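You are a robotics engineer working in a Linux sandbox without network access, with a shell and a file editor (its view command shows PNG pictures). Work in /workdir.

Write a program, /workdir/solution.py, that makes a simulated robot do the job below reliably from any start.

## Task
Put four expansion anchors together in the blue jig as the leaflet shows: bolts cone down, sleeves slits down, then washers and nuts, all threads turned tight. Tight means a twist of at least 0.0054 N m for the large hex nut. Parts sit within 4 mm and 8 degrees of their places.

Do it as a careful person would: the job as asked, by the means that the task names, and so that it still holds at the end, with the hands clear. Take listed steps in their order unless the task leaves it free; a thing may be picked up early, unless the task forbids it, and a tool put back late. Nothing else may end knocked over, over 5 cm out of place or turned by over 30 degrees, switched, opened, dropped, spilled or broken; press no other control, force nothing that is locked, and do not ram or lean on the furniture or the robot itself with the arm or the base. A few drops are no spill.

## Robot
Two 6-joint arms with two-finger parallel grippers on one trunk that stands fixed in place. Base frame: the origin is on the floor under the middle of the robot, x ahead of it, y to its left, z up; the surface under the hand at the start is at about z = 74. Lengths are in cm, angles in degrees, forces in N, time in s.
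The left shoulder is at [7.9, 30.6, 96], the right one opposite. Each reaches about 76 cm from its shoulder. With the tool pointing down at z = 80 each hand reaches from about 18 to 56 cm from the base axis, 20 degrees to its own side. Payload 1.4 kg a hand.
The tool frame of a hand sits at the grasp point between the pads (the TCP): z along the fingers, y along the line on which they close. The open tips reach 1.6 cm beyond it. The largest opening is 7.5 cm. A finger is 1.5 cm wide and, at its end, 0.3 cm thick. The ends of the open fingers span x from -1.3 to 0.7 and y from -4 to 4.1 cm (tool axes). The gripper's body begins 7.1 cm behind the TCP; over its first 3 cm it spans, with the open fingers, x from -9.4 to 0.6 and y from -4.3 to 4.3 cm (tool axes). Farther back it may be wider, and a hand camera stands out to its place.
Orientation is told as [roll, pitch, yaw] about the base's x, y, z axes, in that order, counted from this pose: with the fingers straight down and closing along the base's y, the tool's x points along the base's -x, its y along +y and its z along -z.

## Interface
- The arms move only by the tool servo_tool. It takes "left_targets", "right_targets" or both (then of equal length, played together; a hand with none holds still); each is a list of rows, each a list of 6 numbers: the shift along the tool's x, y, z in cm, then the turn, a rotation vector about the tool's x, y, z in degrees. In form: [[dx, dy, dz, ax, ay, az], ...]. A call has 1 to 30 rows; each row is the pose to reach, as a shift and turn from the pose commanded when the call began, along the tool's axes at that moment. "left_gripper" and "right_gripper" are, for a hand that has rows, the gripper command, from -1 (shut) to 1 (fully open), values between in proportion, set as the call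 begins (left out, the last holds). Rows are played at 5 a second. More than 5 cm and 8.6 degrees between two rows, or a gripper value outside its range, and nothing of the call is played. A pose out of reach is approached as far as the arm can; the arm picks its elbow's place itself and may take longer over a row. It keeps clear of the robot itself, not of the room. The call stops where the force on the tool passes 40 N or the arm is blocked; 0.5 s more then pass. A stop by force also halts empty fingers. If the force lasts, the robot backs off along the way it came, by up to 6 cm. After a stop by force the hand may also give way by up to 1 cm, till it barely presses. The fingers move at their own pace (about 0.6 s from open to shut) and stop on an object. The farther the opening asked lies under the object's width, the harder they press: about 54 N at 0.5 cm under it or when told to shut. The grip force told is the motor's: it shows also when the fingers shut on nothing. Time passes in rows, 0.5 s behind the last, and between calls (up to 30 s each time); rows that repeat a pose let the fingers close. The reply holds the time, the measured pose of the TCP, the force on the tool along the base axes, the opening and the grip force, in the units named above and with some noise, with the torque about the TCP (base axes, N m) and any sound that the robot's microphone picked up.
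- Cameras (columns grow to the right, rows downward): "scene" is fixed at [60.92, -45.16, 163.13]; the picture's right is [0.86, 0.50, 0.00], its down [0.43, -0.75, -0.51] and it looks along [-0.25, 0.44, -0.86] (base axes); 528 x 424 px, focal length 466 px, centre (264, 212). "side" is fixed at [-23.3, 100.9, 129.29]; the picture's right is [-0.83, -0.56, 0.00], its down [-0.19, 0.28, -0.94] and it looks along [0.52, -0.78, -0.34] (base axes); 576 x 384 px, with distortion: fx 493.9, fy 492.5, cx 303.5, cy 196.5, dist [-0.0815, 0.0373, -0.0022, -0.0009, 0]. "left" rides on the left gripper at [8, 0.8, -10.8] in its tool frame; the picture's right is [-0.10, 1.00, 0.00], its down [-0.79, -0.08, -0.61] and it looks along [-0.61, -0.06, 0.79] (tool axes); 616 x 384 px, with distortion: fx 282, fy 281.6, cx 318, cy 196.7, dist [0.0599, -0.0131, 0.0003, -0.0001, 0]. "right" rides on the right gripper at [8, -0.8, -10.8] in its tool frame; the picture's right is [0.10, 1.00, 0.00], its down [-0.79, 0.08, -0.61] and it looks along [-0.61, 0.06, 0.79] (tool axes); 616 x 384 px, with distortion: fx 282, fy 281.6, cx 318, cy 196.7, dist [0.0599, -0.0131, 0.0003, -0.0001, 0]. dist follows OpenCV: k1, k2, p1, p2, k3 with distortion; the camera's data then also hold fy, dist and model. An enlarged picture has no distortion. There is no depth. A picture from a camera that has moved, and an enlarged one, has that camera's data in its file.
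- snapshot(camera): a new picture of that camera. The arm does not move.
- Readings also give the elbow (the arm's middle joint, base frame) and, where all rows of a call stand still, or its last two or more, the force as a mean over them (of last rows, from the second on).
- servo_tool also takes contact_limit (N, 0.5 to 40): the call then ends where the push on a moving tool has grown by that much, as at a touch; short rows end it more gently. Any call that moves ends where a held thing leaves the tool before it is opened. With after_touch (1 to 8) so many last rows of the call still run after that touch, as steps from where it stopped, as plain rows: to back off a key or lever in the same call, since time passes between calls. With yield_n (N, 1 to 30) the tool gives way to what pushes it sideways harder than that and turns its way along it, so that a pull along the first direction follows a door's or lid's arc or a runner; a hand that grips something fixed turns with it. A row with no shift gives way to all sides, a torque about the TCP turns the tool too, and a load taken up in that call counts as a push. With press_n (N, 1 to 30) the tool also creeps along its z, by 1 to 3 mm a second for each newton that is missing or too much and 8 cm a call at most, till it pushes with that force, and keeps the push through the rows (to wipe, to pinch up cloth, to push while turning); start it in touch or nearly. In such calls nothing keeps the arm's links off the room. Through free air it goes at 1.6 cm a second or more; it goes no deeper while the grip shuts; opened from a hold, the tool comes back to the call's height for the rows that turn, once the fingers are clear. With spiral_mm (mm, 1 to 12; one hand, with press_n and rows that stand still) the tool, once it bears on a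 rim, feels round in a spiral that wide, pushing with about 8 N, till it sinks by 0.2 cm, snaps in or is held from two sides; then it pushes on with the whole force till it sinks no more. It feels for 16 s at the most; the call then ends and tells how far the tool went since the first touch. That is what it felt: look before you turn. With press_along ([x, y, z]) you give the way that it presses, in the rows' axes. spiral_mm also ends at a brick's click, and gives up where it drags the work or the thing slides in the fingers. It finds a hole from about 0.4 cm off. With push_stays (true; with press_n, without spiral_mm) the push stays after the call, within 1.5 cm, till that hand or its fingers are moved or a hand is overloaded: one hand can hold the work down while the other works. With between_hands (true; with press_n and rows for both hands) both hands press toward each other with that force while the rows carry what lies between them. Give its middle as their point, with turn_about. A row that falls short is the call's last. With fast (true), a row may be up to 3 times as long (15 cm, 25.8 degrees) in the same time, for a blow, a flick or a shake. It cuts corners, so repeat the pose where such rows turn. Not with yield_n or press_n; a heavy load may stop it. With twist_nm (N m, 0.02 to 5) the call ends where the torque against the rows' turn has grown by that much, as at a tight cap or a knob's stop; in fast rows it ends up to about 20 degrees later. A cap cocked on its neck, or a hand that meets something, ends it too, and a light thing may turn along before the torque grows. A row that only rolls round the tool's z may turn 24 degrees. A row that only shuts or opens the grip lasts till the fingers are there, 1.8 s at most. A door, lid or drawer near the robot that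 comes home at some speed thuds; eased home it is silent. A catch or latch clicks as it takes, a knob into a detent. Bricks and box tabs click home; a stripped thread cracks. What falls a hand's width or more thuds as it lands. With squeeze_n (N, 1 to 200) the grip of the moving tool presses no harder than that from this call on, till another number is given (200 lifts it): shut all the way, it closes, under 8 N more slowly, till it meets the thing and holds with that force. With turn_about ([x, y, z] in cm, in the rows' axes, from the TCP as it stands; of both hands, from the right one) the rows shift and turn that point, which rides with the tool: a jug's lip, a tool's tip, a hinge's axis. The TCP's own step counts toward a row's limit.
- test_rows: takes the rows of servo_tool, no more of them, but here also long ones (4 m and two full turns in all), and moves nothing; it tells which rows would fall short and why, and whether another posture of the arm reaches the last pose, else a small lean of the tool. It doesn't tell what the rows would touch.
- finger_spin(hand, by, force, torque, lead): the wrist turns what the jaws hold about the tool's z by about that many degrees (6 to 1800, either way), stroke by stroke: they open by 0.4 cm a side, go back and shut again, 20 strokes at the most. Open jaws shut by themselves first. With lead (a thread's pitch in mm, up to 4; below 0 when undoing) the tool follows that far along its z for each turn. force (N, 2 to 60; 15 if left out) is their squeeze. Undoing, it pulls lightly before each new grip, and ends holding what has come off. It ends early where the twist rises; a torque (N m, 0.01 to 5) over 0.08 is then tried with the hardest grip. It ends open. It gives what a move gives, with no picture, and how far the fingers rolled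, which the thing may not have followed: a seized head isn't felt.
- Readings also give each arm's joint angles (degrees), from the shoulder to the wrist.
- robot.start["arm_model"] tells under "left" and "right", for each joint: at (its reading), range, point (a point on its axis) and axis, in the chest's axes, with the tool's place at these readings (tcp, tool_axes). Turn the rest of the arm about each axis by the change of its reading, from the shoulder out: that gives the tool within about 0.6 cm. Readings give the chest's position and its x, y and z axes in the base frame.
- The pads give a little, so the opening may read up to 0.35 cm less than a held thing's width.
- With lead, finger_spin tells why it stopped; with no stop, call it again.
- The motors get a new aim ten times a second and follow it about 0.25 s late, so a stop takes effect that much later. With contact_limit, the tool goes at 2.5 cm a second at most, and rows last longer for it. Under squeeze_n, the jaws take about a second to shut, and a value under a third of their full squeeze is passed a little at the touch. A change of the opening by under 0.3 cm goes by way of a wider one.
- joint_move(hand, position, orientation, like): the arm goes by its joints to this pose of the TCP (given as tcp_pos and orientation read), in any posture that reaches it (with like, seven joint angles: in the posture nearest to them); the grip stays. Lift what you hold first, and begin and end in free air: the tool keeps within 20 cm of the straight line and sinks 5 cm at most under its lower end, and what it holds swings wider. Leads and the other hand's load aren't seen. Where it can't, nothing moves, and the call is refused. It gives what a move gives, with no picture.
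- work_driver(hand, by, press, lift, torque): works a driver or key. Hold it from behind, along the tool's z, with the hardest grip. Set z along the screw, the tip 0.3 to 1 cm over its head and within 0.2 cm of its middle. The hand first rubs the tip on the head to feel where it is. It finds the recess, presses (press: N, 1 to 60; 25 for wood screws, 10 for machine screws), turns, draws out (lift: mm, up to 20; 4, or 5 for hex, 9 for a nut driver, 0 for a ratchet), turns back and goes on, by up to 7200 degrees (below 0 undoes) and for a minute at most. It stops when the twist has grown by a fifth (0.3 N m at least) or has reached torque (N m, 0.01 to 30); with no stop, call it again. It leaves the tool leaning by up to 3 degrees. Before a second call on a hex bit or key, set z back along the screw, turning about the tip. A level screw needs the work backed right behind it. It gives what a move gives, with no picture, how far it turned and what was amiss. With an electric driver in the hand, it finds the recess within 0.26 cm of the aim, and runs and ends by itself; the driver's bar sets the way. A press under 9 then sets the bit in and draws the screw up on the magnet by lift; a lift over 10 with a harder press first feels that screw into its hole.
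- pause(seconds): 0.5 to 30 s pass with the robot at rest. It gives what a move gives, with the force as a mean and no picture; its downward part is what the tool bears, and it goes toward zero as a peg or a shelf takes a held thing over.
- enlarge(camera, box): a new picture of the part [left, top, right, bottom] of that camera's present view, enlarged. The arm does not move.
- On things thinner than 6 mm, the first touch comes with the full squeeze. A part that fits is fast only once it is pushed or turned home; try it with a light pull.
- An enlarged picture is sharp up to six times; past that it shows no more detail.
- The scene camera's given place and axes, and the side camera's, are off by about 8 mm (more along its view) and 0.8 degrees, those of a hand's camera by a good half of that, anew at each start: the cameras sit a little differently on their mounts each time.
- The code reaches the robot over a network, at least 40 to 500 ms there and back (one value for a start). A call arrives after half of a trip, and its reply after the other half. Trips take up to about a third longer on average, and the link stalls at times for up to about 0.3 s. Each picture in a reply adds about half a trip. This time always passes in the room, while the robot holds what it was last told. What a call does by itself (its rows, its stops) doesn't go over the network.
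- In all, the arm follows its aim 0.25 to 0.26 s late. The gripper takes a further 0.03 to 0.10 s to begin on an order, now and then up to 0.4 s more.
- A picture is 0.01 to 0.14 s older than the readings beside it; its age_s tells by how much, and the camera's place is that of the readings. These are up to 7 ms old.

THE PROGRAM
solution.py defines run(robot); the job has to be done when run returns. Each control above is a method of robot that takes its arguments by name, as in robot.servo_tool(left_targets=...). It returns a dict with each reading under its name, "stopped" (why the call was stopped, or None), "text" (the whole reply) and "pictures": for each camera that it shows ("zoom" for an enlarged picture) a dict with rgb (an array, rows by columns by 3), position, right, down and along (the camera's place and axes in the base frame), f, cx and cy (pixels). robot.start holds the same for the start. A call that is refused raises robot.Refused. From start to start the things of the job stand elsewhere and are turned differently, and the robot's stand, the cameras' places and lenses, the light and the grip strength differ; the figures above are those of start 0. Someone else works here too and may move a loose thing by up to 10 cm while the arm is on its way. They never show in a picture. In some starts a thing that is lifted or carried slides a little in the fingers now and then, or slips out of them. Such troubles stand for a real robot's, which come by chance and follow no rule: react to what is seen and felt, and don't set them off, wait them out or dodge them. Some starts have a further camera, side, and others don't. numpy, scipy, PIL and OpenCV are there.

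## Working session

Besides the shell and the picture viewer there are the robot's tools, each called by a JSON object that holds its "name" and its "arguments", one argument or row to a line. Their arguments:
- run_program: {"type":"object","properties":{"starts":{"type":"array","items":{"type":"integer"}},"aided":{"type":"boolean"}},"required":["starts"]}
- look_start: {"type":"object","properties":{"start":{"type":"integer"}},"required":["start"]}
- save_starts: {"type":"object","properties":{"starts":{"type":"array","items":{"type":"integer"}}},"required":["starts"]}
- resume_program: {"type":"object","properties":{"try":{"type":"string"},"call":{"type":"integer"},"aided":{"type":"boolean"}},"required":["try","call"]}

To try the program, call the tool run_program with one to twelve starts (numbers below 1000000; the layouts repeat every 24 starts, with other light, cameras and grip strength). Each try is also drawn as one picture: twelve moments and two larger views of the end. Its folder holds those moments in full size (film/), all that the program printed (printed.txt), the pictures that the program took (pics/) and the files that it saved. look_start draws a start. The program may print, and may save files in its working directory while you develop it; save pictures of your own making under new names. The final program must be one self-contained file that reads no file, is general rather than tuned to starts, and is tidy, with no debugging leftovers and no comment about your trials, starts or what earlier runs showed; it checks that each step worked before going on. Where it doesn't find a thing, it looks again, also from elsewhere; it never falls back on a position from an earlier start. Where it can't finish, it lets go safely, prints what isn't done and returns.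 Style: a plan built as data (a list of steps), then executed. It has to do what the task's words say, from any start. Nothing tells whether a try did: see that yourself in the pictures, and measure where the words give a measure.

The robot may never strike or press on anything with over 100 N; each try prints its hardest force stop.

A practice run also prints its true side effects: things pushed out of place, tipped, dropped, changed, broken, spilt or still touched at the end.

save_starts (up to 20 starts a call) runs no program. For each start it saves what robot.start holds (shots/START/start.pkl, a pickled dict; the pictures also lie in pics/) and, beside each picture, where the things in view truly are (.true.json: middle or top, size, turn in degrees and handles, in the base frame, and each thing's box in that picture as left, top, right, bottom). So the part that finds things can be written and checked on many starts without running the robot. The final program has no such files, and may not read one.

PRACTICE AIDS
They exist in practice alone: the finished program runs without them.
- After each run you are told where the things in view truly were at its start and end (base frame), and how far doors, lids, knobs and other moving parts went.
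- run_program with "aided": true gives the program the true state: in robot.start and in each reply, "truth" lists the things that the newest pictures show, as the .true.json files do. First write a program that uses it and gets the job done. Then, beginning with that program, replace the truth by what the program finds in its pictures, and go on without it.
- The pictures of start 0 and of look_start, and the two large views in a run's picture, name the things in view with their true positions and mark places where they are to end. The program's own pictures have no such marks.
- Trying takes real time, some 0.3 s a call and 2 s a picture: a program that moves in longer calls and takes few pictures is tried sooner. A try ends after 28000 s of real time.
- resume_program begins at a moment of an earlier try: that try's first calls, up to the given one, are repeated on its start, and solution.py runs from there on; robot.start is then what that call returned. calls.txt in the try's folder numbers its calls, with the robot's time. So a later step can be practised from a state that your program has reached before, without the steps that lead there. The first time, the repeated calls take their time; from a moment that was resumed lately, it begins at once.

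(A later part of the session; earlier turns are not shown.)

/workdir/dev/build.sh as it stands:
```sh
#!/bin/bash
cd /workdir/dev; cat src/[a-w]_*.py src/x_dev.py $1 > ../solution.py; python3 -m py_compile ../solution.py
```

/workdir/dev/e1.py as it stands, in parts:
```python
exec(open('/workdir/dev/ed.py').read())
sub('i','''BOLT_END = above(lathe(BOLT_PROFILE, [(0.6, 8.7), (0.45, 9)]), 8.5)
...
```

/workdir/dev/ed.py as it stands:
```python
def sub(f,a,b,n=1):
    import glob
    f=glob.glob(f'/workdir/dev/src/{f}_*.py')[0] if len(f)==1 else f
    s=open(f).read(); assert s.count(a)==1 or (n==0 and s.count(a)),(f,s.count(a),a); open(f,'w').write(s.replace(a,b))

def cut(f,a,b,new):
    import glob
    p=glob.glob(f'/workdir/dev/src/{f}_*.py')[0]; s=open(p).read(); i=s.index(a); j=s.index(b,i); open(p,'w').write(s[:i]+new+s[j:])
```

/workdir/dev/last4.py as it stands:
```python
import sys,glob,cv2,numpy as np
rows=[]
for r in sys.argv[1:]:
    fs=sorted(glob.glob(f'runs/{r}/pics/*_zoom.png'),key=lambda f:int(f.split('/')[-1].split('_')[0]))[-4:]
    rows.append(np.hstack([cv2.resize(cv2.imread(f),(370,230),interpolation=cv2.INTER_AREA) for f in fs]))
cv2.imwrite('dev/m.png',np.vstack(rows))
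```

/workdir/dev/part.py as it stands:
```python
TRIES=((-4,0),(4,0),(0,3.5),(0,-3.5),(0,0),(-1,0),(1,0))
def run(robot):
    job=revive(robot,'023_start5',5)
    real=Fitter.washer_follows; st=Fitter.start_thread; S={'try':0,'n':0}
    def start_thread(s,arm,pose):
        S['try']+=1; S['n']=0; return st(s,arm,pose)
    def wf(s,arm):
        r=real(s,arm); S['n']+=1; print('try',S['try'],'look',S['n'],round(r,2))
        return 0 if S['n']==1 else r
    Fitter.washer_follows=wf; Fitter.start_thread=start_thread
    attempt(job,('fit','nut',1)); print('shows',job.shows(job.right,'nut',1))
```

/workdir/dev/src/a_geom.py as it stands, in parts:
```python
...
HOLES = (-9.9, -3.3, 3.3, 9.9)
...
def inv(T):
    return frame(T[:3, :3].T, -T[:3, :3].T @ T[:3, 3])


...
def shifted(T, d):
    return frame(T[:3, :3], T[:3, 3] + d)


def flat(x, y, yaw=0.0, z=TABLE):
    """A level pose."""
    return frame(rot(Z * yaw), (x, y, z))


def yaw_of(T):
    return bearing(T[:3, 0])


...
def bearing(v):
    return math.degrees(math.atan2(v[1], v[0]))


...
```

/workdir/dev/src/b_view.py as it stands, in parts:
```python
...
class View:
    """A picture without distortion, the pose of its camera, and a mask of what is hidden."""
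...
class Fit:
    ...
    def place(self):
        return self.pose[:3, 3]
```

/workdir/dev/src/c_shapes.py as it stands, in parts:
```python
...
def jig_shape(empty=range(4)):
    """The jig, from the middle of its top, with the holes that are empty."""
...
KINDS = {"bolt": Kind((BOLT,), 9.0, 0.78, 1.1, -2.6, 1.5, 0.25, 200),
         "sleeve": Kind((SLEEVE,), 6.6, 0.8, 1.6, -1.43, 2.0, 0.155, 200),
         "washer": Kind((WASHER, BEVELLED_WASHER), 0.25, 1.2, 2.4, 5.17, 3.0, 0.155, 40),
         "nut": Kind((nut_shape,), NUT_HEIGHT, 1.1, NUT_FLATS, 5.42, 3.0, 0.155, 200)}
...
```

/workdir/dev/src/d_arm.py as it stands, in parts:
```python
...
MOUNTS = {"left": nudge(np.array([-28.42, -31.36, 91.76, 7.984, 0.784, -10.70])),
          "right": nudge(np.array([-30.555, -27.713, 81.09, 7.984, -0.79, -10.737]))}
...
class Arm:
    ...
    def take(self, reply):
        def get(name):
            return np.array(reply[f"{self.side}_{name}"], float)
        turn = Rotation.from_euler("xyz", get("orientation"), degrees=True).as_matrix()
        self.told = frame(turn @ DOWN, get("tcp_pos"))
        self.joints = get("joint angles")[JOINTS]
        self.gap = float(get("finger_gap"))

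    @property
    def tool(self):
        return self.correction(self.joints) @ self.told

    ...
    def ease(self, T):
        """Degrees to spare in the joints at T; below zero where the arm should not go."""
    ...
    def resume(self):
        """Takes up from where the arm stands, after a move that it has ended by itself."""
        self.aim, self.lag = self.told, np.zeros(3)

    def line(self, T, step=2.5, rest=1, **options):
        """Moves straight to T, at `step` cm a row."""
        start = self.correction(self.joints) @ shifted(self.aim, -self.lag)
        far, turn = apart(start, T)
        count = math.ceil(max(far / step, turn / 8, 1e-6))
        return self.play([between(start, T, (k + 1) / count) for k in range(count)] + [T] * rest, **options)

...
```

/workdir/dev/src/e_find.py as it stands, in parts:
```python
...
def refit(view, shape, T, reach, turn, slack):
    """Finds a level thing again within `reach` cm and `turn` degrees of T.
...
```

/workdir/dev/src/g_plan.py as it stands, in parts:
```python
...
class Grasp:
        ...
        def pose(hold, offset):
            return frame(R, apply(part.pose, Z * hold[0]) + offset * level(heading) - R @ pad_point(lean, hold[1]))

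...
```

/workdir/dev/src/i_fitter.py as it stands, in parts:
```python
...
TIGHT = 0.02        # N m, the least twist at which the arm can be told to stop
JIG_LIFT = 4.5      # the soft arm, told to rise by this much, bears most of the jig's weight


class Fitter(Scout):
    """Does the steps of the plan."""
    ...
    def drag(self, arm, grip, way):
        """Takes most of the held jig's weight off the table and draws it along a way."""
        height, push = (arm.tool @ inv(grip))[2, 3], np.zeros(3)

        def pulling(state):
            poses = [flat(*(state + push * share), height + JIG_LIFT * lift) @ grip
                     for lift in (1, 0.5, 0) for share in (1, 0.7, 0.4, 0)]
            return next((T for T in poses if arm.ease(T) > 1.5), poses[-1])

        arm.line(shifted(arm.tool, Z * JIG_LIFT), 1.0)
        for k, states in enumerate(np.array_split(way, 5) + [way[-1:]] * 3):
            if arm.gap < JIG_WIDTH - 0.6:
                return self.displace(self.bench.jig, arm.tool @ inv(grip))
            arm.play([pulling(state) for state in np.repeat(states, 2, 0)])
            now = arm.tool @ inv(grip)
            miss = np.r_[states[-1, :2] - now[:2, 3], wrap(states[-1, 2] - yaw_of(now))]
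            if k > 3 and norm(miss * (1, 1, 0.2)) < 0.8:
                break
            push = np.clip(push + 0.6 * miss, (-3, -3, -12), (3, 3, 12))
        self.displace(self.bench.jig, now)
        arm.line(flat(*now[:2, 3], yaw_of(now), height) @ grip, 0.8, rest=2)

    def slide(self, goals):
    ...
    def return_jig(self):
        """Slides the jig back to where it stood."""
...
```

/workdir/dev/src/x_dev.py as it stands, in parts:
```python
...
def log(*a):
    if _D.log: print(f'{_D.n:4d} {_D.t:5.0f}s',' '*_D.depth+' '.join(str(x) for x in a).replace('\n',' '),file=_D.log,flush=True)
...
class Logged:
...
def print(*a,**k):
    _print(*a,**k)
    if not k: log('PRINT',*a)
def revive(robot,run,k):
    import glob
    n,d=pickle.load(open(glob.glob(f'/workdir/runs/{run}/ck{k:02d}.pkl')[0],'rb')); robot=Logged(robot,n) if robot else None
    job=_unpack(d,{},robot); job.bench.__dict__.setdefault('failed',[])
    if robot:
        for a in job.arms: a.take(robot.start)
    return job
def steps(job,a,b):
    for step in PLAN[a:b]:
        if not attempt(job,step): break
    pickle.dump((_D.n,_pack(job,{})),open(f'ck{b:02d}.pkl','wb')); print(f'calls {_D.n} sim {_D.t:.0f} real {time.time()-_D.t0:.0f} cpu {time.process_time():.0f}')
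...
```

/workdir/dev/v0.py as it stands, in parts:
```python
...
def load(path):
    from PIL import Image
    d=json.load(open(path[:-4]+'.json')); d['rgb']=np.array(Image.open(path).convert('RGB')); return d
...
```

```bash
cd /workdir && python3 dev/last4.py 037_start51; tail -170 runs/037_start47/calls.txt | awk '{printf "%s:%s:%s ", $1,$2,substr($4,1,4)} END{print ""}'; ls runs/037_start47 runs/037_start47/film; ls runs/037_start47/pics | tail -50 | grep png | tr '\n' ' '; cat dev/res.sh; for r in 033_start38 034_start41 034_start88 035_start42 035_start43; do echo == $r; awk '/step 22/,/step 23/' runs/$r/log.txt | grep "drag\|fly" | cut -c1-150; done
```

```text
657:1317.1:enla 658:1319.9:serv 659:1320.0:snap 660:1321.7:serv 661:1323.2:serv 662:1324.7:serv 663:1326.0:serv 664:1327.7:serv 665:1329.6:serv 666:1332.7:serv 667:1335.9:serv 668:1339.0:serv 669:1342.1:serv 670:1344.8:serv 671:1345.9:serv 672:1347.0:serv 673:1348.3:serv 674:1351.4:serv 675:1353.1:serv 676:1355.4:serv 677:1355.6:snap 678:1357.3:serv 679:1361.9:serv 680:1366.0:serv 681:1366.2:snap 682:1367.8:serv 683:1369.3:serv 684:1370.8:serv 685:1372.1:serv 686:1374.0:serv 687:1375.9:serv 688:1379.1:serv 689:1382.2:serv 690:1385.3:serv 691:1388.4:serv 692:1391.2:serv 693:1392.3:serv 694:1393.4:serv 695:1394.5:serv 696:1397.6:serv 697:1400.1:serv 698:1402.4:serv 699:1402.6:snap 700:1404.3:serv 701:1406.4:serv 702:1406.5:snap 703:1408.2:serv 704:1409.7:serv 705:1411.2:serv 706:1412.5:serv 707:1414.4:serv 708:1416.3:serv 709:1419.5:serv 710:1422.6:serv 711:1425.7:serv 712:1428.9:serv 713:1431.6:serv 714:1432.7:serv 715:1433.8:serv 716:1434.9:serv 717:1438.0:serv 718:1439.7:serv 719:1442.0:serv 720:1442.2:snap 721:1443.8:serv 722:1445.9:serv 723:1446.1:snap 724:1447.8:serv 725:1449.3:serv 726:1450.8:serv 727:1452.1:serv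 728:1453.8:serv 729:1455.7:serv 730:1458.8:serv 731:1462.0:serv 732:1465.1:serv 733:1468.2:serv 734:1471.0:serv 735:1472.1:serv 736:1473.2:serv 737:1474.3:serv 738:1477.6:serv 739:1479.3:serv 740:1481.4:serv 741:1481.6:snap 742:1483.2:serv 743:1485.3:serv 744:1485.5:snap 745:1487.1:serv 746:1488.7:serv 747:1490.2:serv 748:1491.5:serv 749:1493.5:serv 750:1495.5:serv 751:1498.6:serv 752:1501.7:serv 753:1504.8:serv 754:1508.0:serv 755:1510.7:serv 756:1511.8:serv 757:1512.9:serv 758:1514.0:serv 759:1517.1:serv 760:1519.2:serv 761:1521.5:serv 762:1521.7:snap 763:1523.3:serv 764:1525.4:serv 765:1525.6:snap 766:1527.3:serv 767:1528.8:serv 768:1530.3:serv 769:1531.6:serv 770:1533.3:serv 771:1535.2:serv 772:1538.3:serv 773:1541.4:serv 774:1544.5:serv 775:1547.7:serv 776:1550.4:serv 777:1551.5:serv 778:1552.6:serv 779:1553.7:serv 780:1557.0:serv 781:1558.7:serv 782:1560.8:serv 783:1561.0:snap 784:1562.6:serv 785:1564.7:serv 786:1564.9:snap 787:1566.5:serv 788:1568.0:serv 789:1569.5:serv 790:1570.9:serv 791:1572.5:serv 792:1574.5:serv 793:1577.6:serv 794:1580.7:serv 795:1583.9:serv 796:1587.0:serv 797:1589.7:serv 798:1590.8:serv 799:1591.9:serv 800:1593.0:serv 801:1596.3:serv 802:1598.0:serv 803:1600.3:serv 804:1600.5:snap 805:1602.2:serv 806:1604.2:serv 807:1604.4:snap 808:1606.0:serv 809:1607.5:serv 810:1609.0:serv 811:1610.3:serv 812:1612.0:serv 813:1614.0:serv 814:1617.1:serv 815:1620.2:serv 816:1623.3:serv 817:1626.5:serv 818:1629.2:serv 819:1630.3:serv 820:1631.4:serv 821:1632.5:serv 822:1635.8:serv 823:1637.5:serv 824:1639.6:serv 825:1639.8:snap 826:1643.3:serv 
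runs/037_start47:
calls.txt
film
film.png
pics
printed.txt
solution.py

runs/037_start47/film:
00_0s.png
01_59s.png
02_107s.png
03_172s.png
04_287s.png
05_395s.png
06_604s.png
07_789s.png
08_973s.png
09_1199s.png
10_1400s.png
11_1643s.png
658_left.png 659_zoom.png 660_zoom.png 666_zoom.png 668_zoom.png 673_left.png 674_zoom.png 703_zoom.png 715_zoom.png 717_left.png 736_left.png 740_left.png 759_left.png 762_left.png 780_left.png 783_left.png 802_left.png 805_left.png 823_left.png 826_left.png 845_left.png 848_left.png 866_left.png 869_left.png 888_left.png #!/bin/bash
# res.sh RUN K B : resume from checkpoint K of RUN to step B
cd /workdir/dev; echo "def run(robot): steps(revive(robot,'$1',$2),$2,$3)" > part.py; bash build.sh part.py
python3 -c "
import pickle;print('call',pickle.load(open('/workdir/runs/$1/ck%02d.pkl'%$2,'rb'))[0])" 2>/dev/null || python3 - <<P
import pickletools
for op,a,p in pickletools.genops(open('/workdir/runs/$1/ck%02d.pkl'%$2,'rb').read()):
    if op.name.startswith('BININT'): print('call',a); break
P
== 033_start38
 695  1590s  fly left [29.63 -1.46 86.7 ]h-88l-0 7.50
 703  1605s  . line<drag 6 to [29.   -1.68 82.14] off [-0.02  0.08 -4.28] 0.3deg F [  0.7   0.4 -17.8] g4.97  
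 704  1608s  . drag<slide 12 to [28.29  0.96 82.14] off [ 0.6  -1.99 -4.23] 6.0deg F [  5.3  -8.1 -20.4] g4.97  
 705  1611s  . drag<slide 12 to [26.32  5.06 82.14] off [ 0.58 -2.32 -4.22] 5.8deg F [  2.1  -3.3 -27.7] g4.99  
 706  1615s  . drag<slide 12 to [27.79 10.52 82.14] off [ 0.03 -0.99 -4.1 ] 3.1deg F [ -1.   -0.6 -31.3] g5.00  
 707  1618s  . drag<slide 12 to [32.91 16.62 82.14] off [-0.46 -0.39 -4.09] 1.4deg F [ -0.3   0.7 -33.2] g5.00  
 708  1621s  . drag<slide 10 to [37.43 21.54 82.14] off [-0.99 -0.68 -4.01] 2.0deg F [ -0.5  -4.4 -26. ] g5.00  
 709  1622s  . drag<slide 2 to [37.9  21.48 82.14] off [-1.28 -0.25 -4.08] 2.2deg F [ -4.7  -1.8 -24. ] g5.00  
 710  1625s  . line<drag 8 to [36.61 21.24 77.64] off [ 0.02 -0.17  0.2 ] 0.4deg F [ 3.  -0.7  3.7] g5.00  
== 034_start41
 647  1339s  fly left [29.05 -1.02 86.7 ]h-88l-0 7.50
 655  1352s  . line<drag 6 to [28.54 -1.44 82.28] off [-0.1   0.08 -4.16] 0.3deg F [  0.1   1.2 -19.2] g4.97  
 656  1355s  . drag<slide 12 to [29.17  3.96 82.29] off [-0.21 -3.1  -4.12] 7.0deg F [  0.7  -8.6 -20.7] g4.97  
 657  1358s  . drag<slide 12 to [29.45 11.78 82.29] off [-0.1  -1.9  -3.93] 5.1deg F [  3.3  -5.  -24.2] g4.97  
 658  1362s  . drag<slide 12 to [31.82 15.25 82.29] off [-0.73 -0.61 -3.87] 3.1deg F [ -1.3  -0.9 -28.8] g4.97  
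 659  1365s  . drag<slide 12 to [36.9  15.36 82.29] off [-1.35  0.03 -3.91] 4.2deg F [ -3.   -2.3 -21.2] g4.97  
 660  1367s  . drag<slide 10 to [41.46 15.37 82.29] off [-2.48 -0.6  -3.69] 8.0deg F [ -5.1  -2.5 -17.4] g4.98  
 661  1368s  . drag<slide 2 to [42.35 15.46 82.29] off [-2.96 -0.7  -3.61] 8.0deg F [ -5.9  -3.4 -16.1] g4.98  
 662  1370s  . drag<slide 2 to [42.99 15.57 82.29] off [-3.24 -0.83 -3.45] 8.4deg F [ -7.8  -2.6 -14.7] g4.98  
 663  1372s  . line<drag 10 to [39.72 14.74 77.79] off [-0.09 -0.17  0.7 ] 0.7deg F [ 1.9 -1.8  4.8] g4.98  
== 034_start88
 730  1655s  fly left [30.11 -1.43 86.7 ]h-90l-0 7.50
 738  1670s  . line<drag 6 to [29.58 -1.87 82.22] off [ 0.01  0.09 -4.21] 0.1deg F [  2.2  -3.3 -18.3] g4.99  
 739  1674s  . drag<slide 12 to [31.54  0.48 82.22] off [-1.17 -1.9  -4.15] 6.8deg F [ -1.5  -6.2 -17.4] g4.99  
 740  1677s  . drag<slide 12 to [33.98  3.88 82.22] off [-1.03 -2.82 -4.15] 7.2deg F [ -1.1  -5.7 -18.5] g4.99  
 741  1680s  . drag<slide 12 to [35.41  5.59 82.22] off [-1.09 -2.32 -4.1 ] 7.4deg F [ -2.   -4.4 -17.1] g4.99  
 742  1684s  . drag<slide 12 to [36.28  4.83 82.22] off [-1.27 -1.25 -4.09] 6.5deg F [ -3.  -2. -19.] g4.99  
 743  1687s  . drag<slide 10 to [37.06  3.5  82.22] off [-2.04 -0.53 -3.97] 5.5deg F [ -7.2   1.5 -16.8] g4.99  
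 744  1688s  . drag<slide 2 to [37.59  2.82 82.22] off [-2.29 -0.06 -3.76] 5.3deg F [ -7.5   3.9 -19.1] g4.99  
 745  1689s  . drag<slide 2 to [37.95  2.26 82.22] off [-2.2   0.29 -3.69] 4.9deg F [ -7.1   4.6 -19.1] g4.99  
 746  1692s  . line<drag 9 to [35.73  2.56 77.72] off [ 0.37 -0.69  0.06] 1.6deg F [ 2.5 -3.2  3.6] g4.99  
== 035_start42
 670  1392s  fly left [30.13 -1.51 86.7 ]h-89l-0 7.50
 678  1405s  . line<drag 6 to [29.55 -1.84 82.21] off [ 0.02  0.12 -4.29] 0.3deg F [  1.2   0.5 -19.1] g4.99  
 679  1408s  . drag<slide 12 to [29.48  1.41 82.21] off [-0.01 -2.37 -4.25] 5.2deg F [  2.9  -7.3 -19.8] g4.99  
 680  1411s  . drag<slide 12 to [28.72  6.35 82.21] off [-0.25 -2.7  -4.13] 5.6deg F [  1.1  -5.7 -23.1] g4.99  
 681  1414s  . drag<slide 12 to [29.68 10.82 82.21] off [-1.16 -1.76 -3.99] 5.3deg F [ -0.5  -5.3 -26.6] g4.99  
 682  1417s  . drag<slide 12 to [32.72 14.44 82.21] off [-2.08 -1.42 -3.92] 5.9deg F [ -0.9  -4.3 -24.7] g4.99  
 683  1420s  . drag<slide 10 to [35.54 17.36 82.21] off [-2.6  -1.42 -3.89] 6.8deg F [ -2.8  -5.3 -22.5] g4.99  
 684  1421s  . drag<slide 2 to [36.17 17.24 82.21] off [-3.02 -1.1  -3.89] 7.0deg F [ -3.3  -1.9 -26.9] g4.99  
 685  1422s  . drag<slide 2 to [36.68 17.   82.21] off [-3.44 -0.92 -3.88] 7.7deg F [ -3.9  -2.  -23.4] g4.99  
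 686  1423s  . drag<slide 2 to [36.97 16.79 82.21] off [-3.66 -0.73 -3.84] 8.2deg F [ -4.   -4.  -21.7] g4.99  
 687  1426s  . line<drag 10 to [33.27 16.05 77.71] off [-0.46 -0.12  0.36] 1.2deg F [-3.7  0.7  7. ] g4.99  
== 035_start43
 656  1548s  fly left [34.42 -1.48 86.7 ]h-89l-0 7.50
 664  1563s  . line<drag 6 to [34.06 -1.81 82.23] off [-0.05  0.07 -4.24] 0.2deg F [  1.9   0.4 -16.9] g4.98  
 665  1566s  . drag<slide 12 to [33.88  0.58 82.23] off [ 0.24 -1.99 -4.19] 3.6deg F [  3.2  -7.2 -16.4] g4.98  
 666  1570s  . drag<slide 12 to [33.08  4.25 82.23] off [ 0.03 -3.26 -4.14] 6.7deg F [  1.4  -7.5 -18.1] g4.98  
 667  1573s  . drag<slide 12 to [34.04  9.59 82.23] off [-0.25 -2.57 -3.98] 7.3deg F [ -0.3  -4.7 -21.3] g4.98  
 668  1576s  . drag<slide 12 to [36.78 15.19 82.23] off [ 0.67 -1.3  -3.97] 4.4deg F [  1.7  -3.3 -21.2] g4.98  
 669  1580s  . drag<slide 10 to [38.58 18.99 82.23] off [ 0.07 -0.51 -3.95] 6.7deg F [  0.3  -2.7 -19.2] g4.98  
 670  1581s  . drag<slide 2 to [38.74 18.21 82.23] off [-0.14  0.13 -3.93] 6.5deg F [  0.4   0.  -20.5] g4.98  
 671  1582s  . drag<slide 2 to [38.93 17.52 82.23] off [-0.35  0.47 -3.9 ] 5.1deg F [ -0.7   1.7 -20. ] g4.98  
 672  1583s  . drag<slide 2 to [39.13 17.04 82.23] off [-0.53  0.78 -3.87] 4.5deg F [ -0.9   1.4 -19.5] g4.98  
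 673  1586s  . line<drag 8 to [38.6  17.83 77.73] off [ 0.05 -0.01  0.29] 0.5deg F [ 1.2 -1.3  4.8] g4.98  
```

View /workdir/runs/037_start47/film.png

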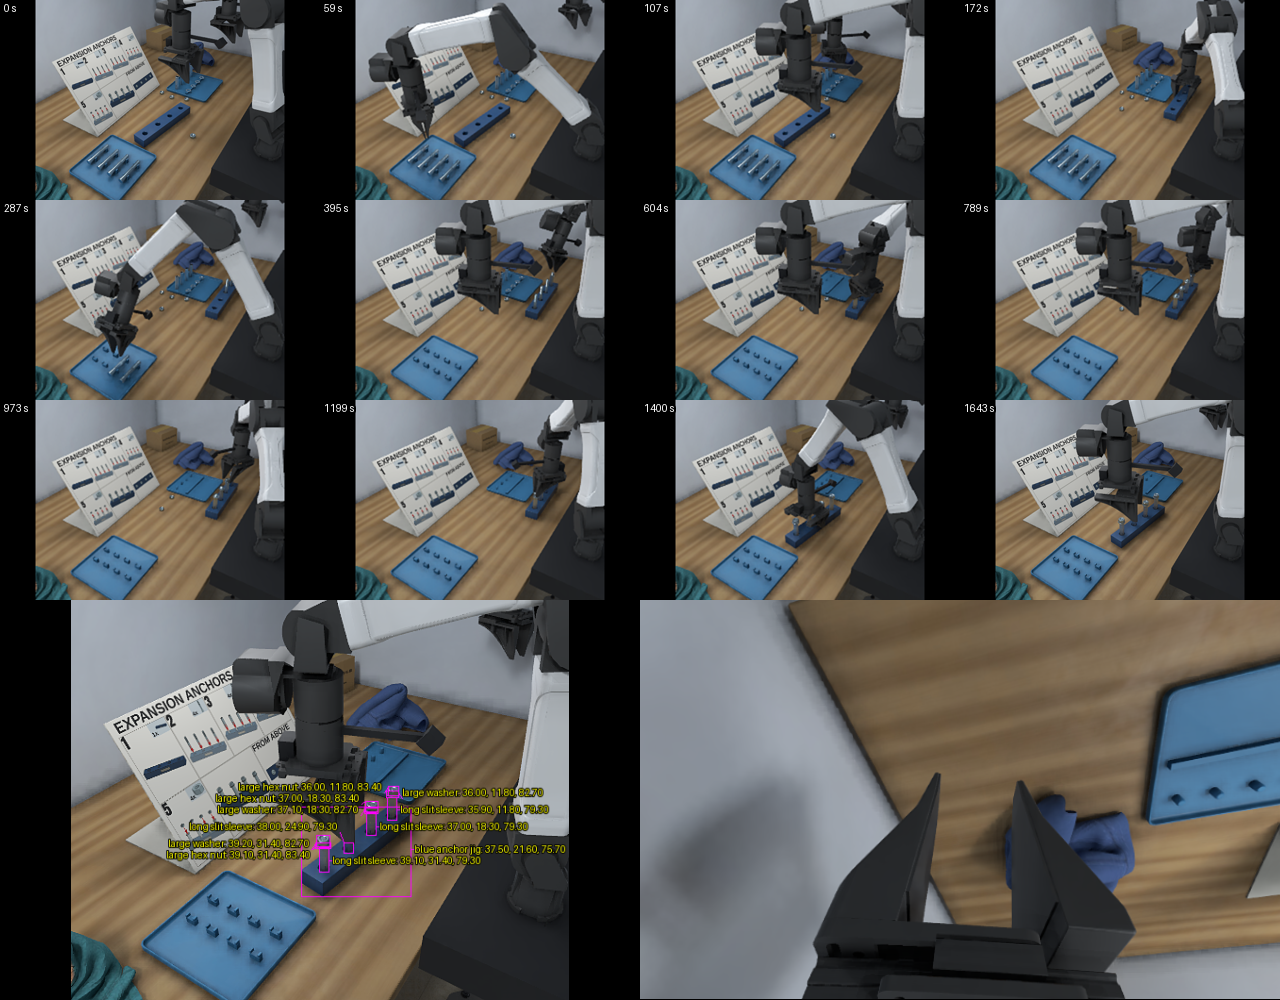

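View /workdir/dev/m.png

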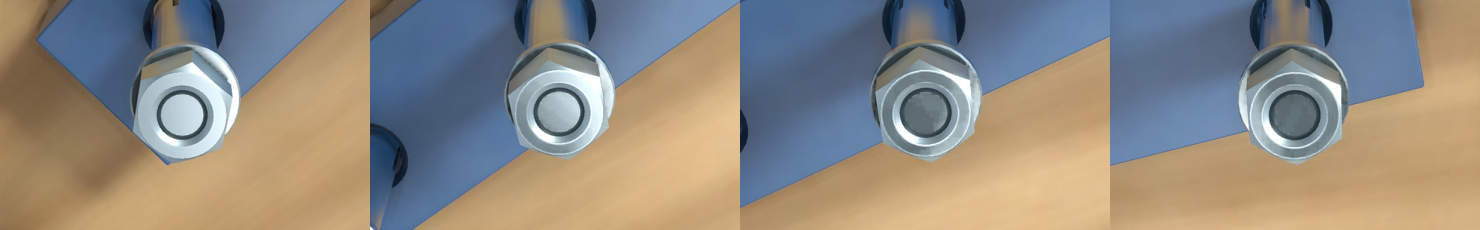

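```bash
cd /workdir && echo "def run(robot): steps(Fitter(Logged(robot)),0,2)" > dev/part.py && bash dev/build.sh part.py
```

```text
(no output)
```

{"name": "resume_program", "arguments": {
  "try": "037_start47",
  "call": 0
}}

```text
refused: call: 1 to 826 in that try
```

{"name": "save_starts", "arguments": {
  "starts": [47]
}}

```text
shots/47: start.pkl, pics/000_scene.true.json, pics/000_right.true.json, pics/000_left.true.json, pics/000_side.true.json
```

```bash
cd /workdir && cat > dev/part.py <<'E'

def run(robot):
    rb=Logged(robot,1); rb.start=pickle.load(open('/workdir/shots/47/start.pkl','rb'))
    steps(Fitter(rb),0,2)
E
bash dev/build.sh part.py; ls shots/47
```

```text
pics
start.pkl
```

{"name": "resume_program", "arguments": {
  "try": "037_start47",
  "call": 1
}}

```text
start 47: the program ran to its end; ended at 209 s after 106 calls; force stops 0; side effects: none; picture: runs/039_start47/film.png
truly, at the start (base frame, cm): blue anchor jig middle [42.6, 24.5, 75.7], turned 81.0 degrees; large cone bolt middle [39.1, 49.0, 76.0], turned 0.0 degrees; long slit sleeve middle [51.8, -1.1, 77.7], turned -90.0 degrees; large washer middle [45.8, -1.1, 75.4], turned -90.0 degrees; large cone bolt middle [43.7, 49.0, 76.0], turned -180.0 degrees; long slit sleeve middle [51.8, -5.7, 77.7], turned -70.0 degrees; large washer middle [45.8, -5.7, 75.4], turned -90.0 degrees; large cone bolt middle [47.9, 49.0, 76.0], turned 0.0 degrees; long slit sleeve middle [51.8, -10.3, 77.7], turned -50.0 degrees; large washer middle [45.8, -10.3, 75.4], turned -90.0 degrees; large cone bolt middle [52.3, 49.0, 76.0], turned 0.0 degrees; long slit sleeve middle [51.8, -14.9, 77.7], turned -30.0 degrees; large washer middle [45.8, -14.9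, 75.4], turned -90.0 degrees; large hex nut middle [30.7, 23.9, 74.5], turned 8.0 degrees; large hex nut middle [55.9, 5.5, 74.5], turned 117.0 degrees; large hex nut middle [43.7, 4.5, 74.5], turned 9.0 degrees
truly, at the end (base frame, cm): blue anchor jig middle [29.8, -2.0, 75.7], turned 92.0 degrees; large cone bolt middle [39.1, 49.0, 76.0], turned 0.0 degrees; long slit sleeve middle [51.8, -1.1, 77.7], turned -90.0 degrees; large washer middle [45.8, -1.1, 75.4], turned -90.0 degrees; large cone bolt middle [43.7, 49.0, 76.0], turned -180.0 degrees; long slit sleeve middle [51.8, -5.7, 77.7], turned -70.0 degrees; large washer middle [45.8, -5.7, 75.4], turned -90.0 degrees; large cone bolt middle [47.9, 49.0, 76.0], turned 0.0 degrees; long slit sleeve middle [51.8, -10.3, 77.7], turned -50.0 degrees; large washer middle [45.8, -10.3, 75.4], turned -90.0 degrees; large cone bolt middle [52.3, 49.0, 76.0], turned 0.0 degrees; long slit sleeve middle [51.8, -14.9, 77.7], turned -30.0 degrees; large washer middle [45.8, -14.9, 75.4], turned -90.0 degrees; large hex nut middle [50.5, 14.5, 74.5], turned 11.0 degrees; large hex nut middle [55.9, 5.5, 74.5], turned 117.0 degrees; large hex nut middle [43.7, 4.5, 74.5], turned 9.0 degrees
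calls 107 sim 209 real 257 cpu 13
```

```bash
cd /workdir && grep "drag" runs/039_start47/log.txt | cut -c1-150; python3 - <<'E'
exec(open('dev/ed.py').read())
sub('d','''        self.gap = float(get("finger_gap"))
''','''        self.gap = float(get("finger_gap"))
        self.burden = -get("ft_force")[2]
''')
sub('i','''JIG_LIFT = 4.5      # the soft arm, told to rise by this much, bears most of the jig's weight
''','''JIG_LIFT = 4.5      # the soft arm, told to rise by this much, bears much of the jig's weight
JIG_BURDEN = 29.0   # N, as much of that weight as it takes on where the jig lags behind
''')
sub('i','''        height, push = (arm.tool @ inv(grip))[2, 3], np.zeros(3)

        def pulling(state):
            poses = [flat(*(state + push * share), height + JIG_LIFT * lift) @ grip
                     for lift in (1, 0.5, 0) for share in (1, 0.7, 0.4, 0)]
            return next((T for T in poses if arm.ease(T) > 1.5), poses[-1])

        arm.line(shifted(arm.tool, Z * JIG_LIFT), 1.0)
        for k, states in enumerate(np.array_split(way, 5) + [way[-1:]] * 3):
''','''        height, lift, push = (arm.tool @ inv(grip))[2, 3], JIG_LIFT, np.zeros(3)

        def pulling(state):
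            poses = [flat(*(state + push * share), height + up) @ grip
                     for up in (lift, lift / 2, 0) for share in (1, 0.7, 0.4, 0)]
            return next((T for T in poses if arm.ease(T) > 1.5), poses[-1])

        arm.line(shifted(arm.tool, Z * lift), 1.0)
        for k, states in enumerate(np.array_split(way, 5) + [way[-1:]] * 6):
''')
sub('i','''            push = np.clip(push + 0.6 * miss, (-3, -3, -12), (3, 3, 12))
''','''            push = np.clip(push + 0.6 * miss, (-3, -3, -12), (3, 3, 12))
            if k > 3:
                lift += np.clip((JIG_BURDEN - arm.burden) / 7, 0, 1.2)
''')
E
cat > dev/part.py <<'E'

def run(robot):
    job=revive(robot,'039_start47',2); b=job.bench
    b.fitted=[list(KINDS) for _ in HOLES]; b.loose=[]
    for a in job.arms: a.resume(); a.resting=abs(abs(a.place[1])-39)<2; log(a.side,a.place,a.resting)
    log('home',job.home[:3,3],yaw_of(job.home))
    steps(job,22,24)
E
bash dev/build.sh part.py
```

```text
  85   158s  . line<drag 6 to [42.14 25.17 81.24] off [-0.31 -0.04 -4.22] 1.1deg F [  2.   -0.3 -22.6] g4.98  
  86   161s  . drag<slide 12 to [37.79 21.56 81.24] off [-0.71  0.27 -4.11] 2.5deg F [  2.4   1.1 -23.8] g4.98  
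  87   164s  . drag<slide 12 to [33.02 16.98 81.24] off [-1.31  0.3  -4.07] 3.4deg F [  0.9  -0.9 -27.2] g4.98  
  88   167s  . drag<slide 12 to [30.73 11.   81.24] off [-1.61  0.63 -4.04] 4.1deg F [ -0.4   0.3 -28.9] g4.98  
  89   171s  . drag<slide 12 to [30.67  3.38 81.24] off [-1.41  2.14 -4.06] 5.3deg F [ -1.5   3.5 -18.7] g4.98  
  90   173s  . drag<slide 10 to [30.35 -3.77 81.24] off [-0.92  3.15 -4.14] 7.0deg F [  0.2   6.6 -15.8] g4.98  
  91   174s  . drag<slide 2 to [30.07 -4.75 81.24] off [-0.68  3.32 -4.13] 7.3deg F [  1.3   4.9 -16.6] g4.98  
  92   176s  . drag<slide 2 to [29.82 -5.24 81.24] off [-0.45  3.65 -4.14] 8.0deg F [ -1.    7.9 -15.6] g4.98  
  93   178s  . line<drag 10 to [29.4  -1.66 76.74] off [-0.04  0.32  0.02] 0.8deg F [ 1.4 -2.2  0.6] g4.98  
```

{"name": "resume_program", "arguments": {
  "try": "037_start47",
  "call": 657
}}

```text
start 47: the program ran to its end; ended at 1373 s after 38 calls; force stops 0; side effects: none; picture: runs/040_start47/film.png
truly, at the start (base frame, cm): blue anchor jig middle [42.6, 24.5, 75.7], turned 81.0 degrees; large cone bolt middle [39.1, 49.0, 76.0], turned 0.0 degrees; long slit sleeve middle [51.8, -1.1, 77.7], turned -90.0 degrees; large washer middle [45.8, -1.1, 75.4], turned -90.0 degrees; large cone bolt middle [43.7, 49.0, 76.0], turned -180.0 degrees; long slit sleeve middle [51.8, -5.7, 77.7], turned -70.0 degrees; large washer middle [45.8, -5.7, 75.4], turned -90.0 degrees; large cone bolt middle [47.9, 49.0, 76.0], turned 0.0 degrees; long slit sleeve middle [51.8, -10.3, 77.7], turned -50.0 degrees; large washer middle [45.8, -10.3, 75.4], turned -90.0 degrees; large cone bolt middle [52.3, 49.0, 76.0], turned 0.0 degrees; long slit sleeve middle [51.8, -14.9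, 77.7], turned -30.0 degrees; large washer middle [45.8, -14.9, 75.4], turned -90.0 degrees; large hex nut middle [30.7, 23.9, 74.5], turned 8.0 degrees; large hex nut middle [55.9, 5.5, 74.5], turned 117.0 degrees; large hex nut middle [43.7, 4.5, 74.5], turned 9.0 degrees
truly, at the end (base frame, cm): blue anchor jig middle [41.3, 23.3, 75.7], turned 79.0 degrees; large cone bolt middle [43.1, 33.1, 79.3], turned 34.0 degrees; long slit sleeve middle [43.1, 33.1, 79.3], turned 56.0 degrees; large washer middle [43.2, 33.1, 82.7], turned 60.0 degrees; large cone bolt middle [41.9, 26.6, 79.3], turned 20.0 degrees; long slit sleeve middle [41.9, 26.6, 79.3], turned 96.0 degrees; large washer middle [42.0, 26.6, 82.7], turned 136.0 degrees; large cone bolt middle [40.7, 20.1, 79.3], turned 20.0 degrees; long slit sleeve middle [40.7, 20.1, 79.3], turned 107.0 degrees; large washer middle [40.8, 20.1, 82.7], turned 63.0 degrees; large cone bolt middle [39.4, 13.7, 79.3], turned 16.0 degrees; long slit sleeve middle [39.5, 13.7, 79.3], turned 168.0 degrees; large washer middle [39.5, 13.7, 82.7], turned 69.0 degrees; large hex nut middle [43.1, 33.1, 83.4], turned 158.0 degrees; large hex nut middle [40.7, 20.1, 83.4], turned -97.0 degrees; large hex nut middle [39.4, 13.7, 83.4], turned -127.0 degrees
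calls 145 sim 1372 real 1903 cpu 4
```

```bash
cd /workdir; grep -v "fit#" runs/040_start47/log.txt | cut -c1-170; python3 dev/last4.py 040_start47
```

```text
 107     0s left [29.03  8.23 87.43] False
 107     0s right [ 28.1  -39.07  97.3 ] True
 107     0s home [42.   24.55 77.4 ] 80.34717371059197
 107     0s ===== step 22 ('return_jig',) real 1815 cpu 1
 107     0s slide function
 107     0s  fly left [29.33 -1.47 86.7 ]h-88l-0 7.50
 110  1322s  . line<slide 4 to [29.31 -1.73 81.64] off [ 0.19 -0.18  0.57] 0.7deg F [-1.4  0.3  1.1] g7.50  
 111  1323s  . line<descend 4 to [29.31 -1.73 80.14] off [ 0.21 -0.25  0.65] 0.8deg F [ 0.  -0.1  0.3] g7.50  
 112  1325s  . line<descend 4 to [29.31 -1.73 78.64] off [ 0.09 -0.03  0.18] 0.8deg F [-0.1  0.3  0.4] g7.50  
 113  1326s  . line<descend 3 to [29.31 -1.73 77.64] off [ 0.02 -0.02  0.13] 0.6deg F [-0.1  0.   0.4] g7.50  
 114  1328s  grip 0.0 -> 5.00 at [29.37 -1.87 77.79] lag [-0.21  0.18 -0.53]
 115  1330s  . line<drag 6 to [29.37 -1.87 82.29] off [-0.03  0.07 -4.23] 0.2deg F [  0.9   1.1 -19.4] g5.00  
 116  1333s  . drag<slide 12 to [29.65  4.42 82.3 ] off [-0.35 -3.22 -4.2 ] 6.9deg F [ -0.8  -5.6 -17.8] g5.00  
 117  1336s  . drag<slide 12 to [30.24 13.44 82.3 ] off [-0.89 -2.   -3.97] 5.7deg F [  1.3  -2.9 -23.5] g5.00  
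 118  1339s  . drag<slide 12 to [33.39 18.83 82.3 ] off [-2.47 -1.16 -3.85] 7.0deg F [ -3.2  -2.9 -26.2] g5.00  
 119  1342s  . drag<slide 12 to [39.59 21.98 82.3 ] off [-3.95 -1.14 -3.78] 9.6deg F [ -5.4  -2.1 -19.2] g5.00  
 120  1345s  . drag<slide 10 to [45.07 24.8  82.3 ] off [-5.53 -2.08 -3.76] 12.7deg F [ -8.5  -6.  -14.2] g5.00  
 121  1346s  . drag<slide 2 to [45.08 25.29 83.5 ] off [-4.59 -1.63 -4.9 ] 11.4deg F [ -4.6  -3.7 -19. ] g5.00  
 122  1347s  . drag<slide 2 to [45.08 25.21 84.7 ] off [-4.33 -1.43 -6.04] 11.0deg F [ -5.1  -1.3 -27.1] g5.00  
 123  1348s  . drag<slide 2 to [45.08 25.06 84.97] off [-4.05 -1.29 -6.31] 10.5deg F [ -4.4  -1.4 -27.7] g5.00  
 124  1350s  . drag<slide 2 to [45.08 24.91 85.16] off [-3.75 -1.1  -6.49] 10.2deg F [ -3.2  -1.  -28. ] g5.00  
 125  1351s  . drag<slide 2 to [45.08 24.74 85.3 ] off [-3.67 -0.97 -6.61] 10.1deg F [ -4.4  -0.4 -28.5] g5.00  
 126  1354s  . line<drag 13 to [41.36 23.75 77.8 ] off [-0.5  -0.09  0.31] 1.7deg F [-3.3  0.   7.7] g5.00  
 127  1356s  grip 7.5 -> 7.48 at [41.2  23.6  77.81] lag [-0.21  0.18 -0.53]
 128  1358s  . line<slide 8 to [41.2  23.6  86.81] off [-0.21  0.05 -0.64] 0.3deg F [ 0.2 -0.6  0.4] g7.48  
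 129  1358s ===== step 23 ('inspect',) real 1887 cpu 2
 129  1358s fly left [39.2  13.4  91.64]h-27l-0 0.40
 133  1362s tip_depth -> 0.08
 133  1362s fly left [40.6  19.86 91.64]h-16l-0 0.40
 137  1365s tip_depth -> 0.10
 137  1365s fly left [41.82 26.48 91.64]h-6l-0 0.40
 141  1369s tip_depth -> 0.08
 141  1369s fly left [43.03 33.07 91.64]h5l-0 0.40
 145  1372s tip_depth -> 0.08
 145  1372s PRINT calls 145 sim 1372 real 1903 cpu 4
```

View /workdir/dev/m.png

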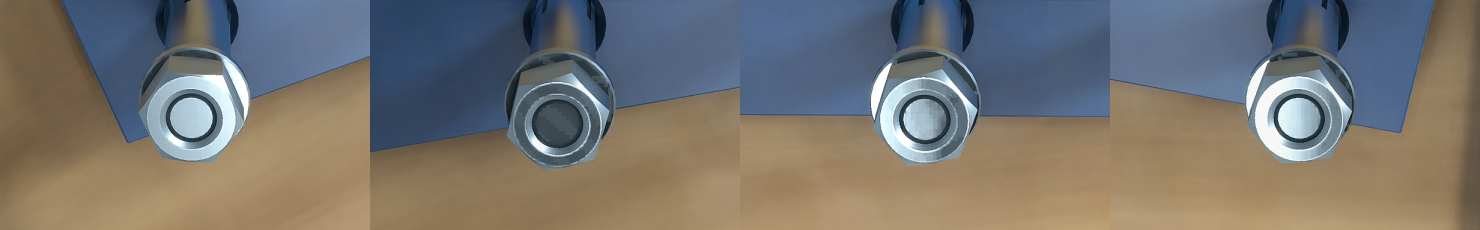

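```bash
cd /workdir && cat dev/lib.py | head -40; python3 - <<'E'
import json,numpy as np,cv2,glob
src=''.join(open(f).read() for f in sorted(glob.glob('dev/src/[a-w]_*.py')))
import types,sys
m=types.ModuleType('s'); sys.modules['s']=m; exec(src,m.__dict__)
np.set_printoptions(precision=2,suppress=True)
ims=[]
for n in (736,740,759,762,780,802,823,845,866,888):
    d=json.load(open(f'runs/037_start47/pics/{n}_left.json')); d['rgb']=cv2.imread(f'runs/037_start47/pics/{n}_left.png')[...,::-1].copy()
    v=m.View(d); tool=v.pose@m.inv(m.MOUNTS['left'])
    f=m.refit(v,m.jig_shape(()),m.flat(*tool[:2,3],81,m.JIG_TOP),4,9,(3.5,.7))
    print(n,'tool',tool[:3,3],'heading %.0f lean %.0f'%(m.bearing(-tool[:3,0]),np.degrees(np.arcsin(-tool[2,0]))),'jig',f.place,'%.0f %.2f'%(m.yaw_of(f.pose),f.score))
    ims.append(cv2.resize(d['rgb'][...,::-1],(308,192)))
cv2.imwrite('dev/m.png',np.vstack([np.hstack(ims[:5]),np.hstack(ims[5:])]))
E
```

```text
import glob as _g
for _f in sorted(_g.glob('/workdir/dev/src/[a-x]_*.py')): exec(compile(open(_f).read(),_f,'exec'))
class FakeRobot:
    def __init__(s,n=0): s.start=pickle.load(open(f'/workdir/shots/{n}/start.pkl','rb'))
def unkeep(d):
    v=View.__new__(View); v.__dict__.update(d['view']); v.image=cv2.GaussianBlur(v.rgb.astype(np.float32),(0,0),.8); h,w=v.rgb.shape[:2]; v.hidden=np.unpackbits(d['hidden'])[:h*w].reshape(h,w).copy(); return v
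def draw(v,shape=None,T=None,im=None,col=(255,255,0)):
    im=v.rgb.copy() if im is None else im
    if shape is not None:
        for p in outline(v,shape,T)[1]: cv2.circle(im,tuple(np.round(p).astype(int)),0 if v.focal[0]<400 else 1,col,-1)
    return im
def sheet(ims,cols=3,tags=None,name='/workdir/dev/m.png',maxw=1900):
    h=max(i.shape[0] for i in ims); w=max(i.shape[1] for i in ims); rows=-(-len(ims)//cols); M=np.zeros((rows*h,cols*w,3),np.uint8)
    for k,i in enumerate(ims):
        i=np.ascontiguousarray(i).copy()
        if tags: cv2.putText(i,str(tags[k]),(3,14),0,.5,(255,255,0),1,cv2.LINE_AA)
        M[k//cols*h:k//cols*h+i.shape[0],k%cols*w:k%cols*w+i.shape[1]]=i
    if M.shape[1]>maxw: M=cv2.resize(M,None,fx=maxw/M.shape[1],fy=maxw/M.shape[1],interpolation=cv2.INTER_AREA)
    cv2.imwrite(name,M[...,::-1])
def unwrap(v,T,z0,z1,w=1.5,s=100,grid=.2):
    e=apply(inv(T),v.eye); t=unit(np.array([-e[1],e[0],0]))
    r,z=np.meshgrid(np.arange(-w*s,w*s+1)/s,np.arange(z1*s,z0*s,-1)/s)
    im=v.sample(v.project(apply(T,r[...,None]*t+z[...,None]*Z)),v.rgb.astype(np.float32)).clip(0,255).astype(np.uint8)
    for zz in np.arange(np.ceil(z0*2)/2,z1,.5):
        y=int(round((z1-zz)*s)); cv2.putText(im,f'{zz:.1f}',(0,y+4),0,.35,(255,255,0))
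        for rr in np.arange(-int(w/grid),int(w/grid)+1)*grid: cv2.circle(im,(int(round((rr+w)*s)),y),1 if abs(rr)<.01 else 0,(255,0,0),-1)
    return im
def load(n): return pickle.load(open(_g.glob(f'/workdir/runs/{n:03d}_*/dev.pkl')[0],'rb'))
def over(v,shape,T,half=1.6,size=500):
    pts,P,_=outline(v,shape,T); c=(P.min(0)+P.max(0))/2; h=max(half*v.scale(T[:3,3]),(P.max(0)-P.min(0)).max()*.55); k=size/(2*h)
    M=np.array([[k,0,size/2-k*c[0]],[0,k,size/2-k*c[1]]]); im=cv2.warpAffine(v.rgb,M,(size,size),flags=cv2.INTER_CUBIC)
    for p in (P-c)*k+size/2: cv2.circle(im,tuple(np.round(p).astype(int)),1,(255,0,0),-1)
    return im
def misfit(v,shape,T):
    pts,P,N=outline(v,shape,T); o,s=nearest_edges(v,P,N,4); return np.mean(np.where(s>2,np.minimum(abs(o),2),2))
def tune(make,p0,items,spread,step=.02):
    p=np.array(p0,float); Ts=[T for v,T in items]
    def cost(p):
        sh=make(*p); fs=[Fit(v,sh,T,spread,(2,2)) for (v,_),T in zip(items,Ts)]
        return np.mean([misfit(v,sh,f.pose) for (v,_),f in zip(items,fs)]),[f.pose for f in fs]
736 tool [39.55 22.62 86.2 ] heading -99 lean 0 jig [38.42 22.21 77.17] 80 0.95
740 tool [38.84 21.9  86.47] heading 81 lean 1 jig [39.68 24.04 76.98] 80 0.94
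759 tool [38.51 22.71 86.28] heading 79 lean 1 jig [39.41 23.24 76.9 ] 79 0.95
762 tool [38.84 22.7  86.11] heading 79 lean 1 jig [39.48 23.3  76.94] 79 0.95
780 tool [39.11 22.9  86.31] heading 80 lean 2 jig [39.09 23.71 76.96] 80 0.96
802 tool [39.12 23.4  86.05] heading 79 lean 2 jig [38.94 23.86 76.99] 80 0.95
823 tool [38.9  22.03 86.26] heading 80 lean 2 jig [38.95 23.4  77.04] 80 0.91
845 tool [38.54 22.52 86.05] heading 80 lean 1 jig [38.35 23.98 77.01] 80 0.94
866 tool [38.58 22.03 86.25] heading 81 lean 2 jig [38.4  22.69 77.03] 81 0.94
888 tool [38.44 22.07 86.05] heading 80 lean 1 jig [38.24 22.81 77.02] 80 0.93
```

View /workdir/dev/m.png

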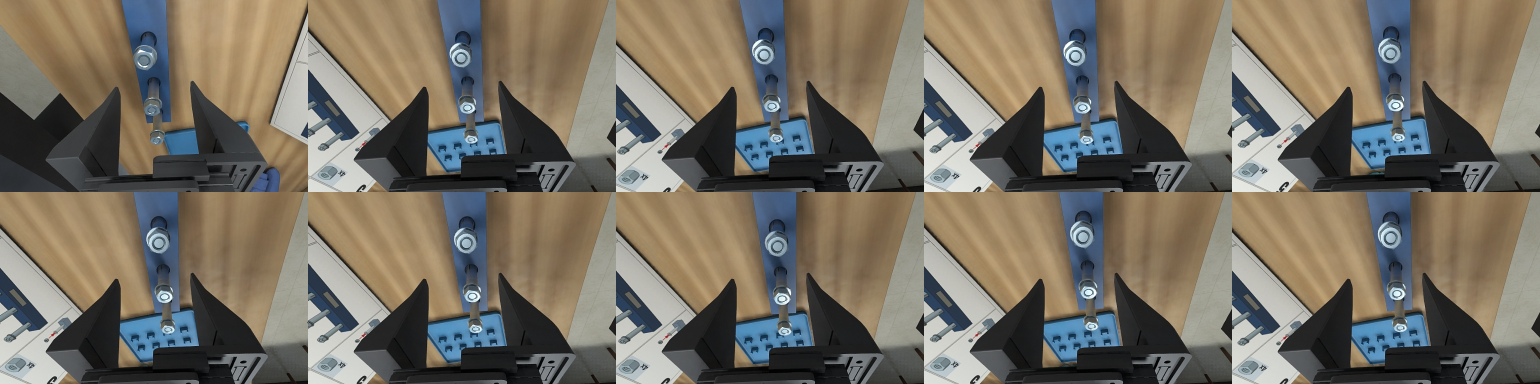

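```bash
cd /workdir && python3 - <<'E'
import json,glob,math
for n in range(24):
    for f in glob.glob(f'shots/{n}/pics/*.true.json'):
        d=json.load(open(f)); d=d if isinstance(d,list) else next(v for v in d.values() if isinstance(v,list))
        j=[t for t in d if 'jig' in json.dumps(t)]
        if j:
            t=j[0]; p=t.get('middle'); print(n,p,t.get('turn',t.get('turn_deg')),'reach %.0f'%math.hypot(p[0]-7.9,p[1]-30.6)); break
E
cat > dev/part.py <<'E'

def run(robot):
    global JIG_BURDEN
    job=revive(robot,'039_start47',2); b=job.bench
    b.fitted=[list(KINDS) for _ in HOLES]; b.loose=[]
    for a in job.arms: a.resume(); a.resting=abs(abs(a.place[1])-39)<2
    JIG_BURDEN=0; home=job.home; job.home=shifted(home,-2*X-Y)
    try: job.return_jig()
    except Trouble as t: print(t)
    JIG_BURDEN=29; job.home=shifted(home,X)
    steps(job,22,23)
E
bash dev/build.sh part.py
```

```text
Traceback (most recent call last):
  File "<stdin>", line 7, in <module>
TypeError: 'NoneType' object is not subscriptable
```

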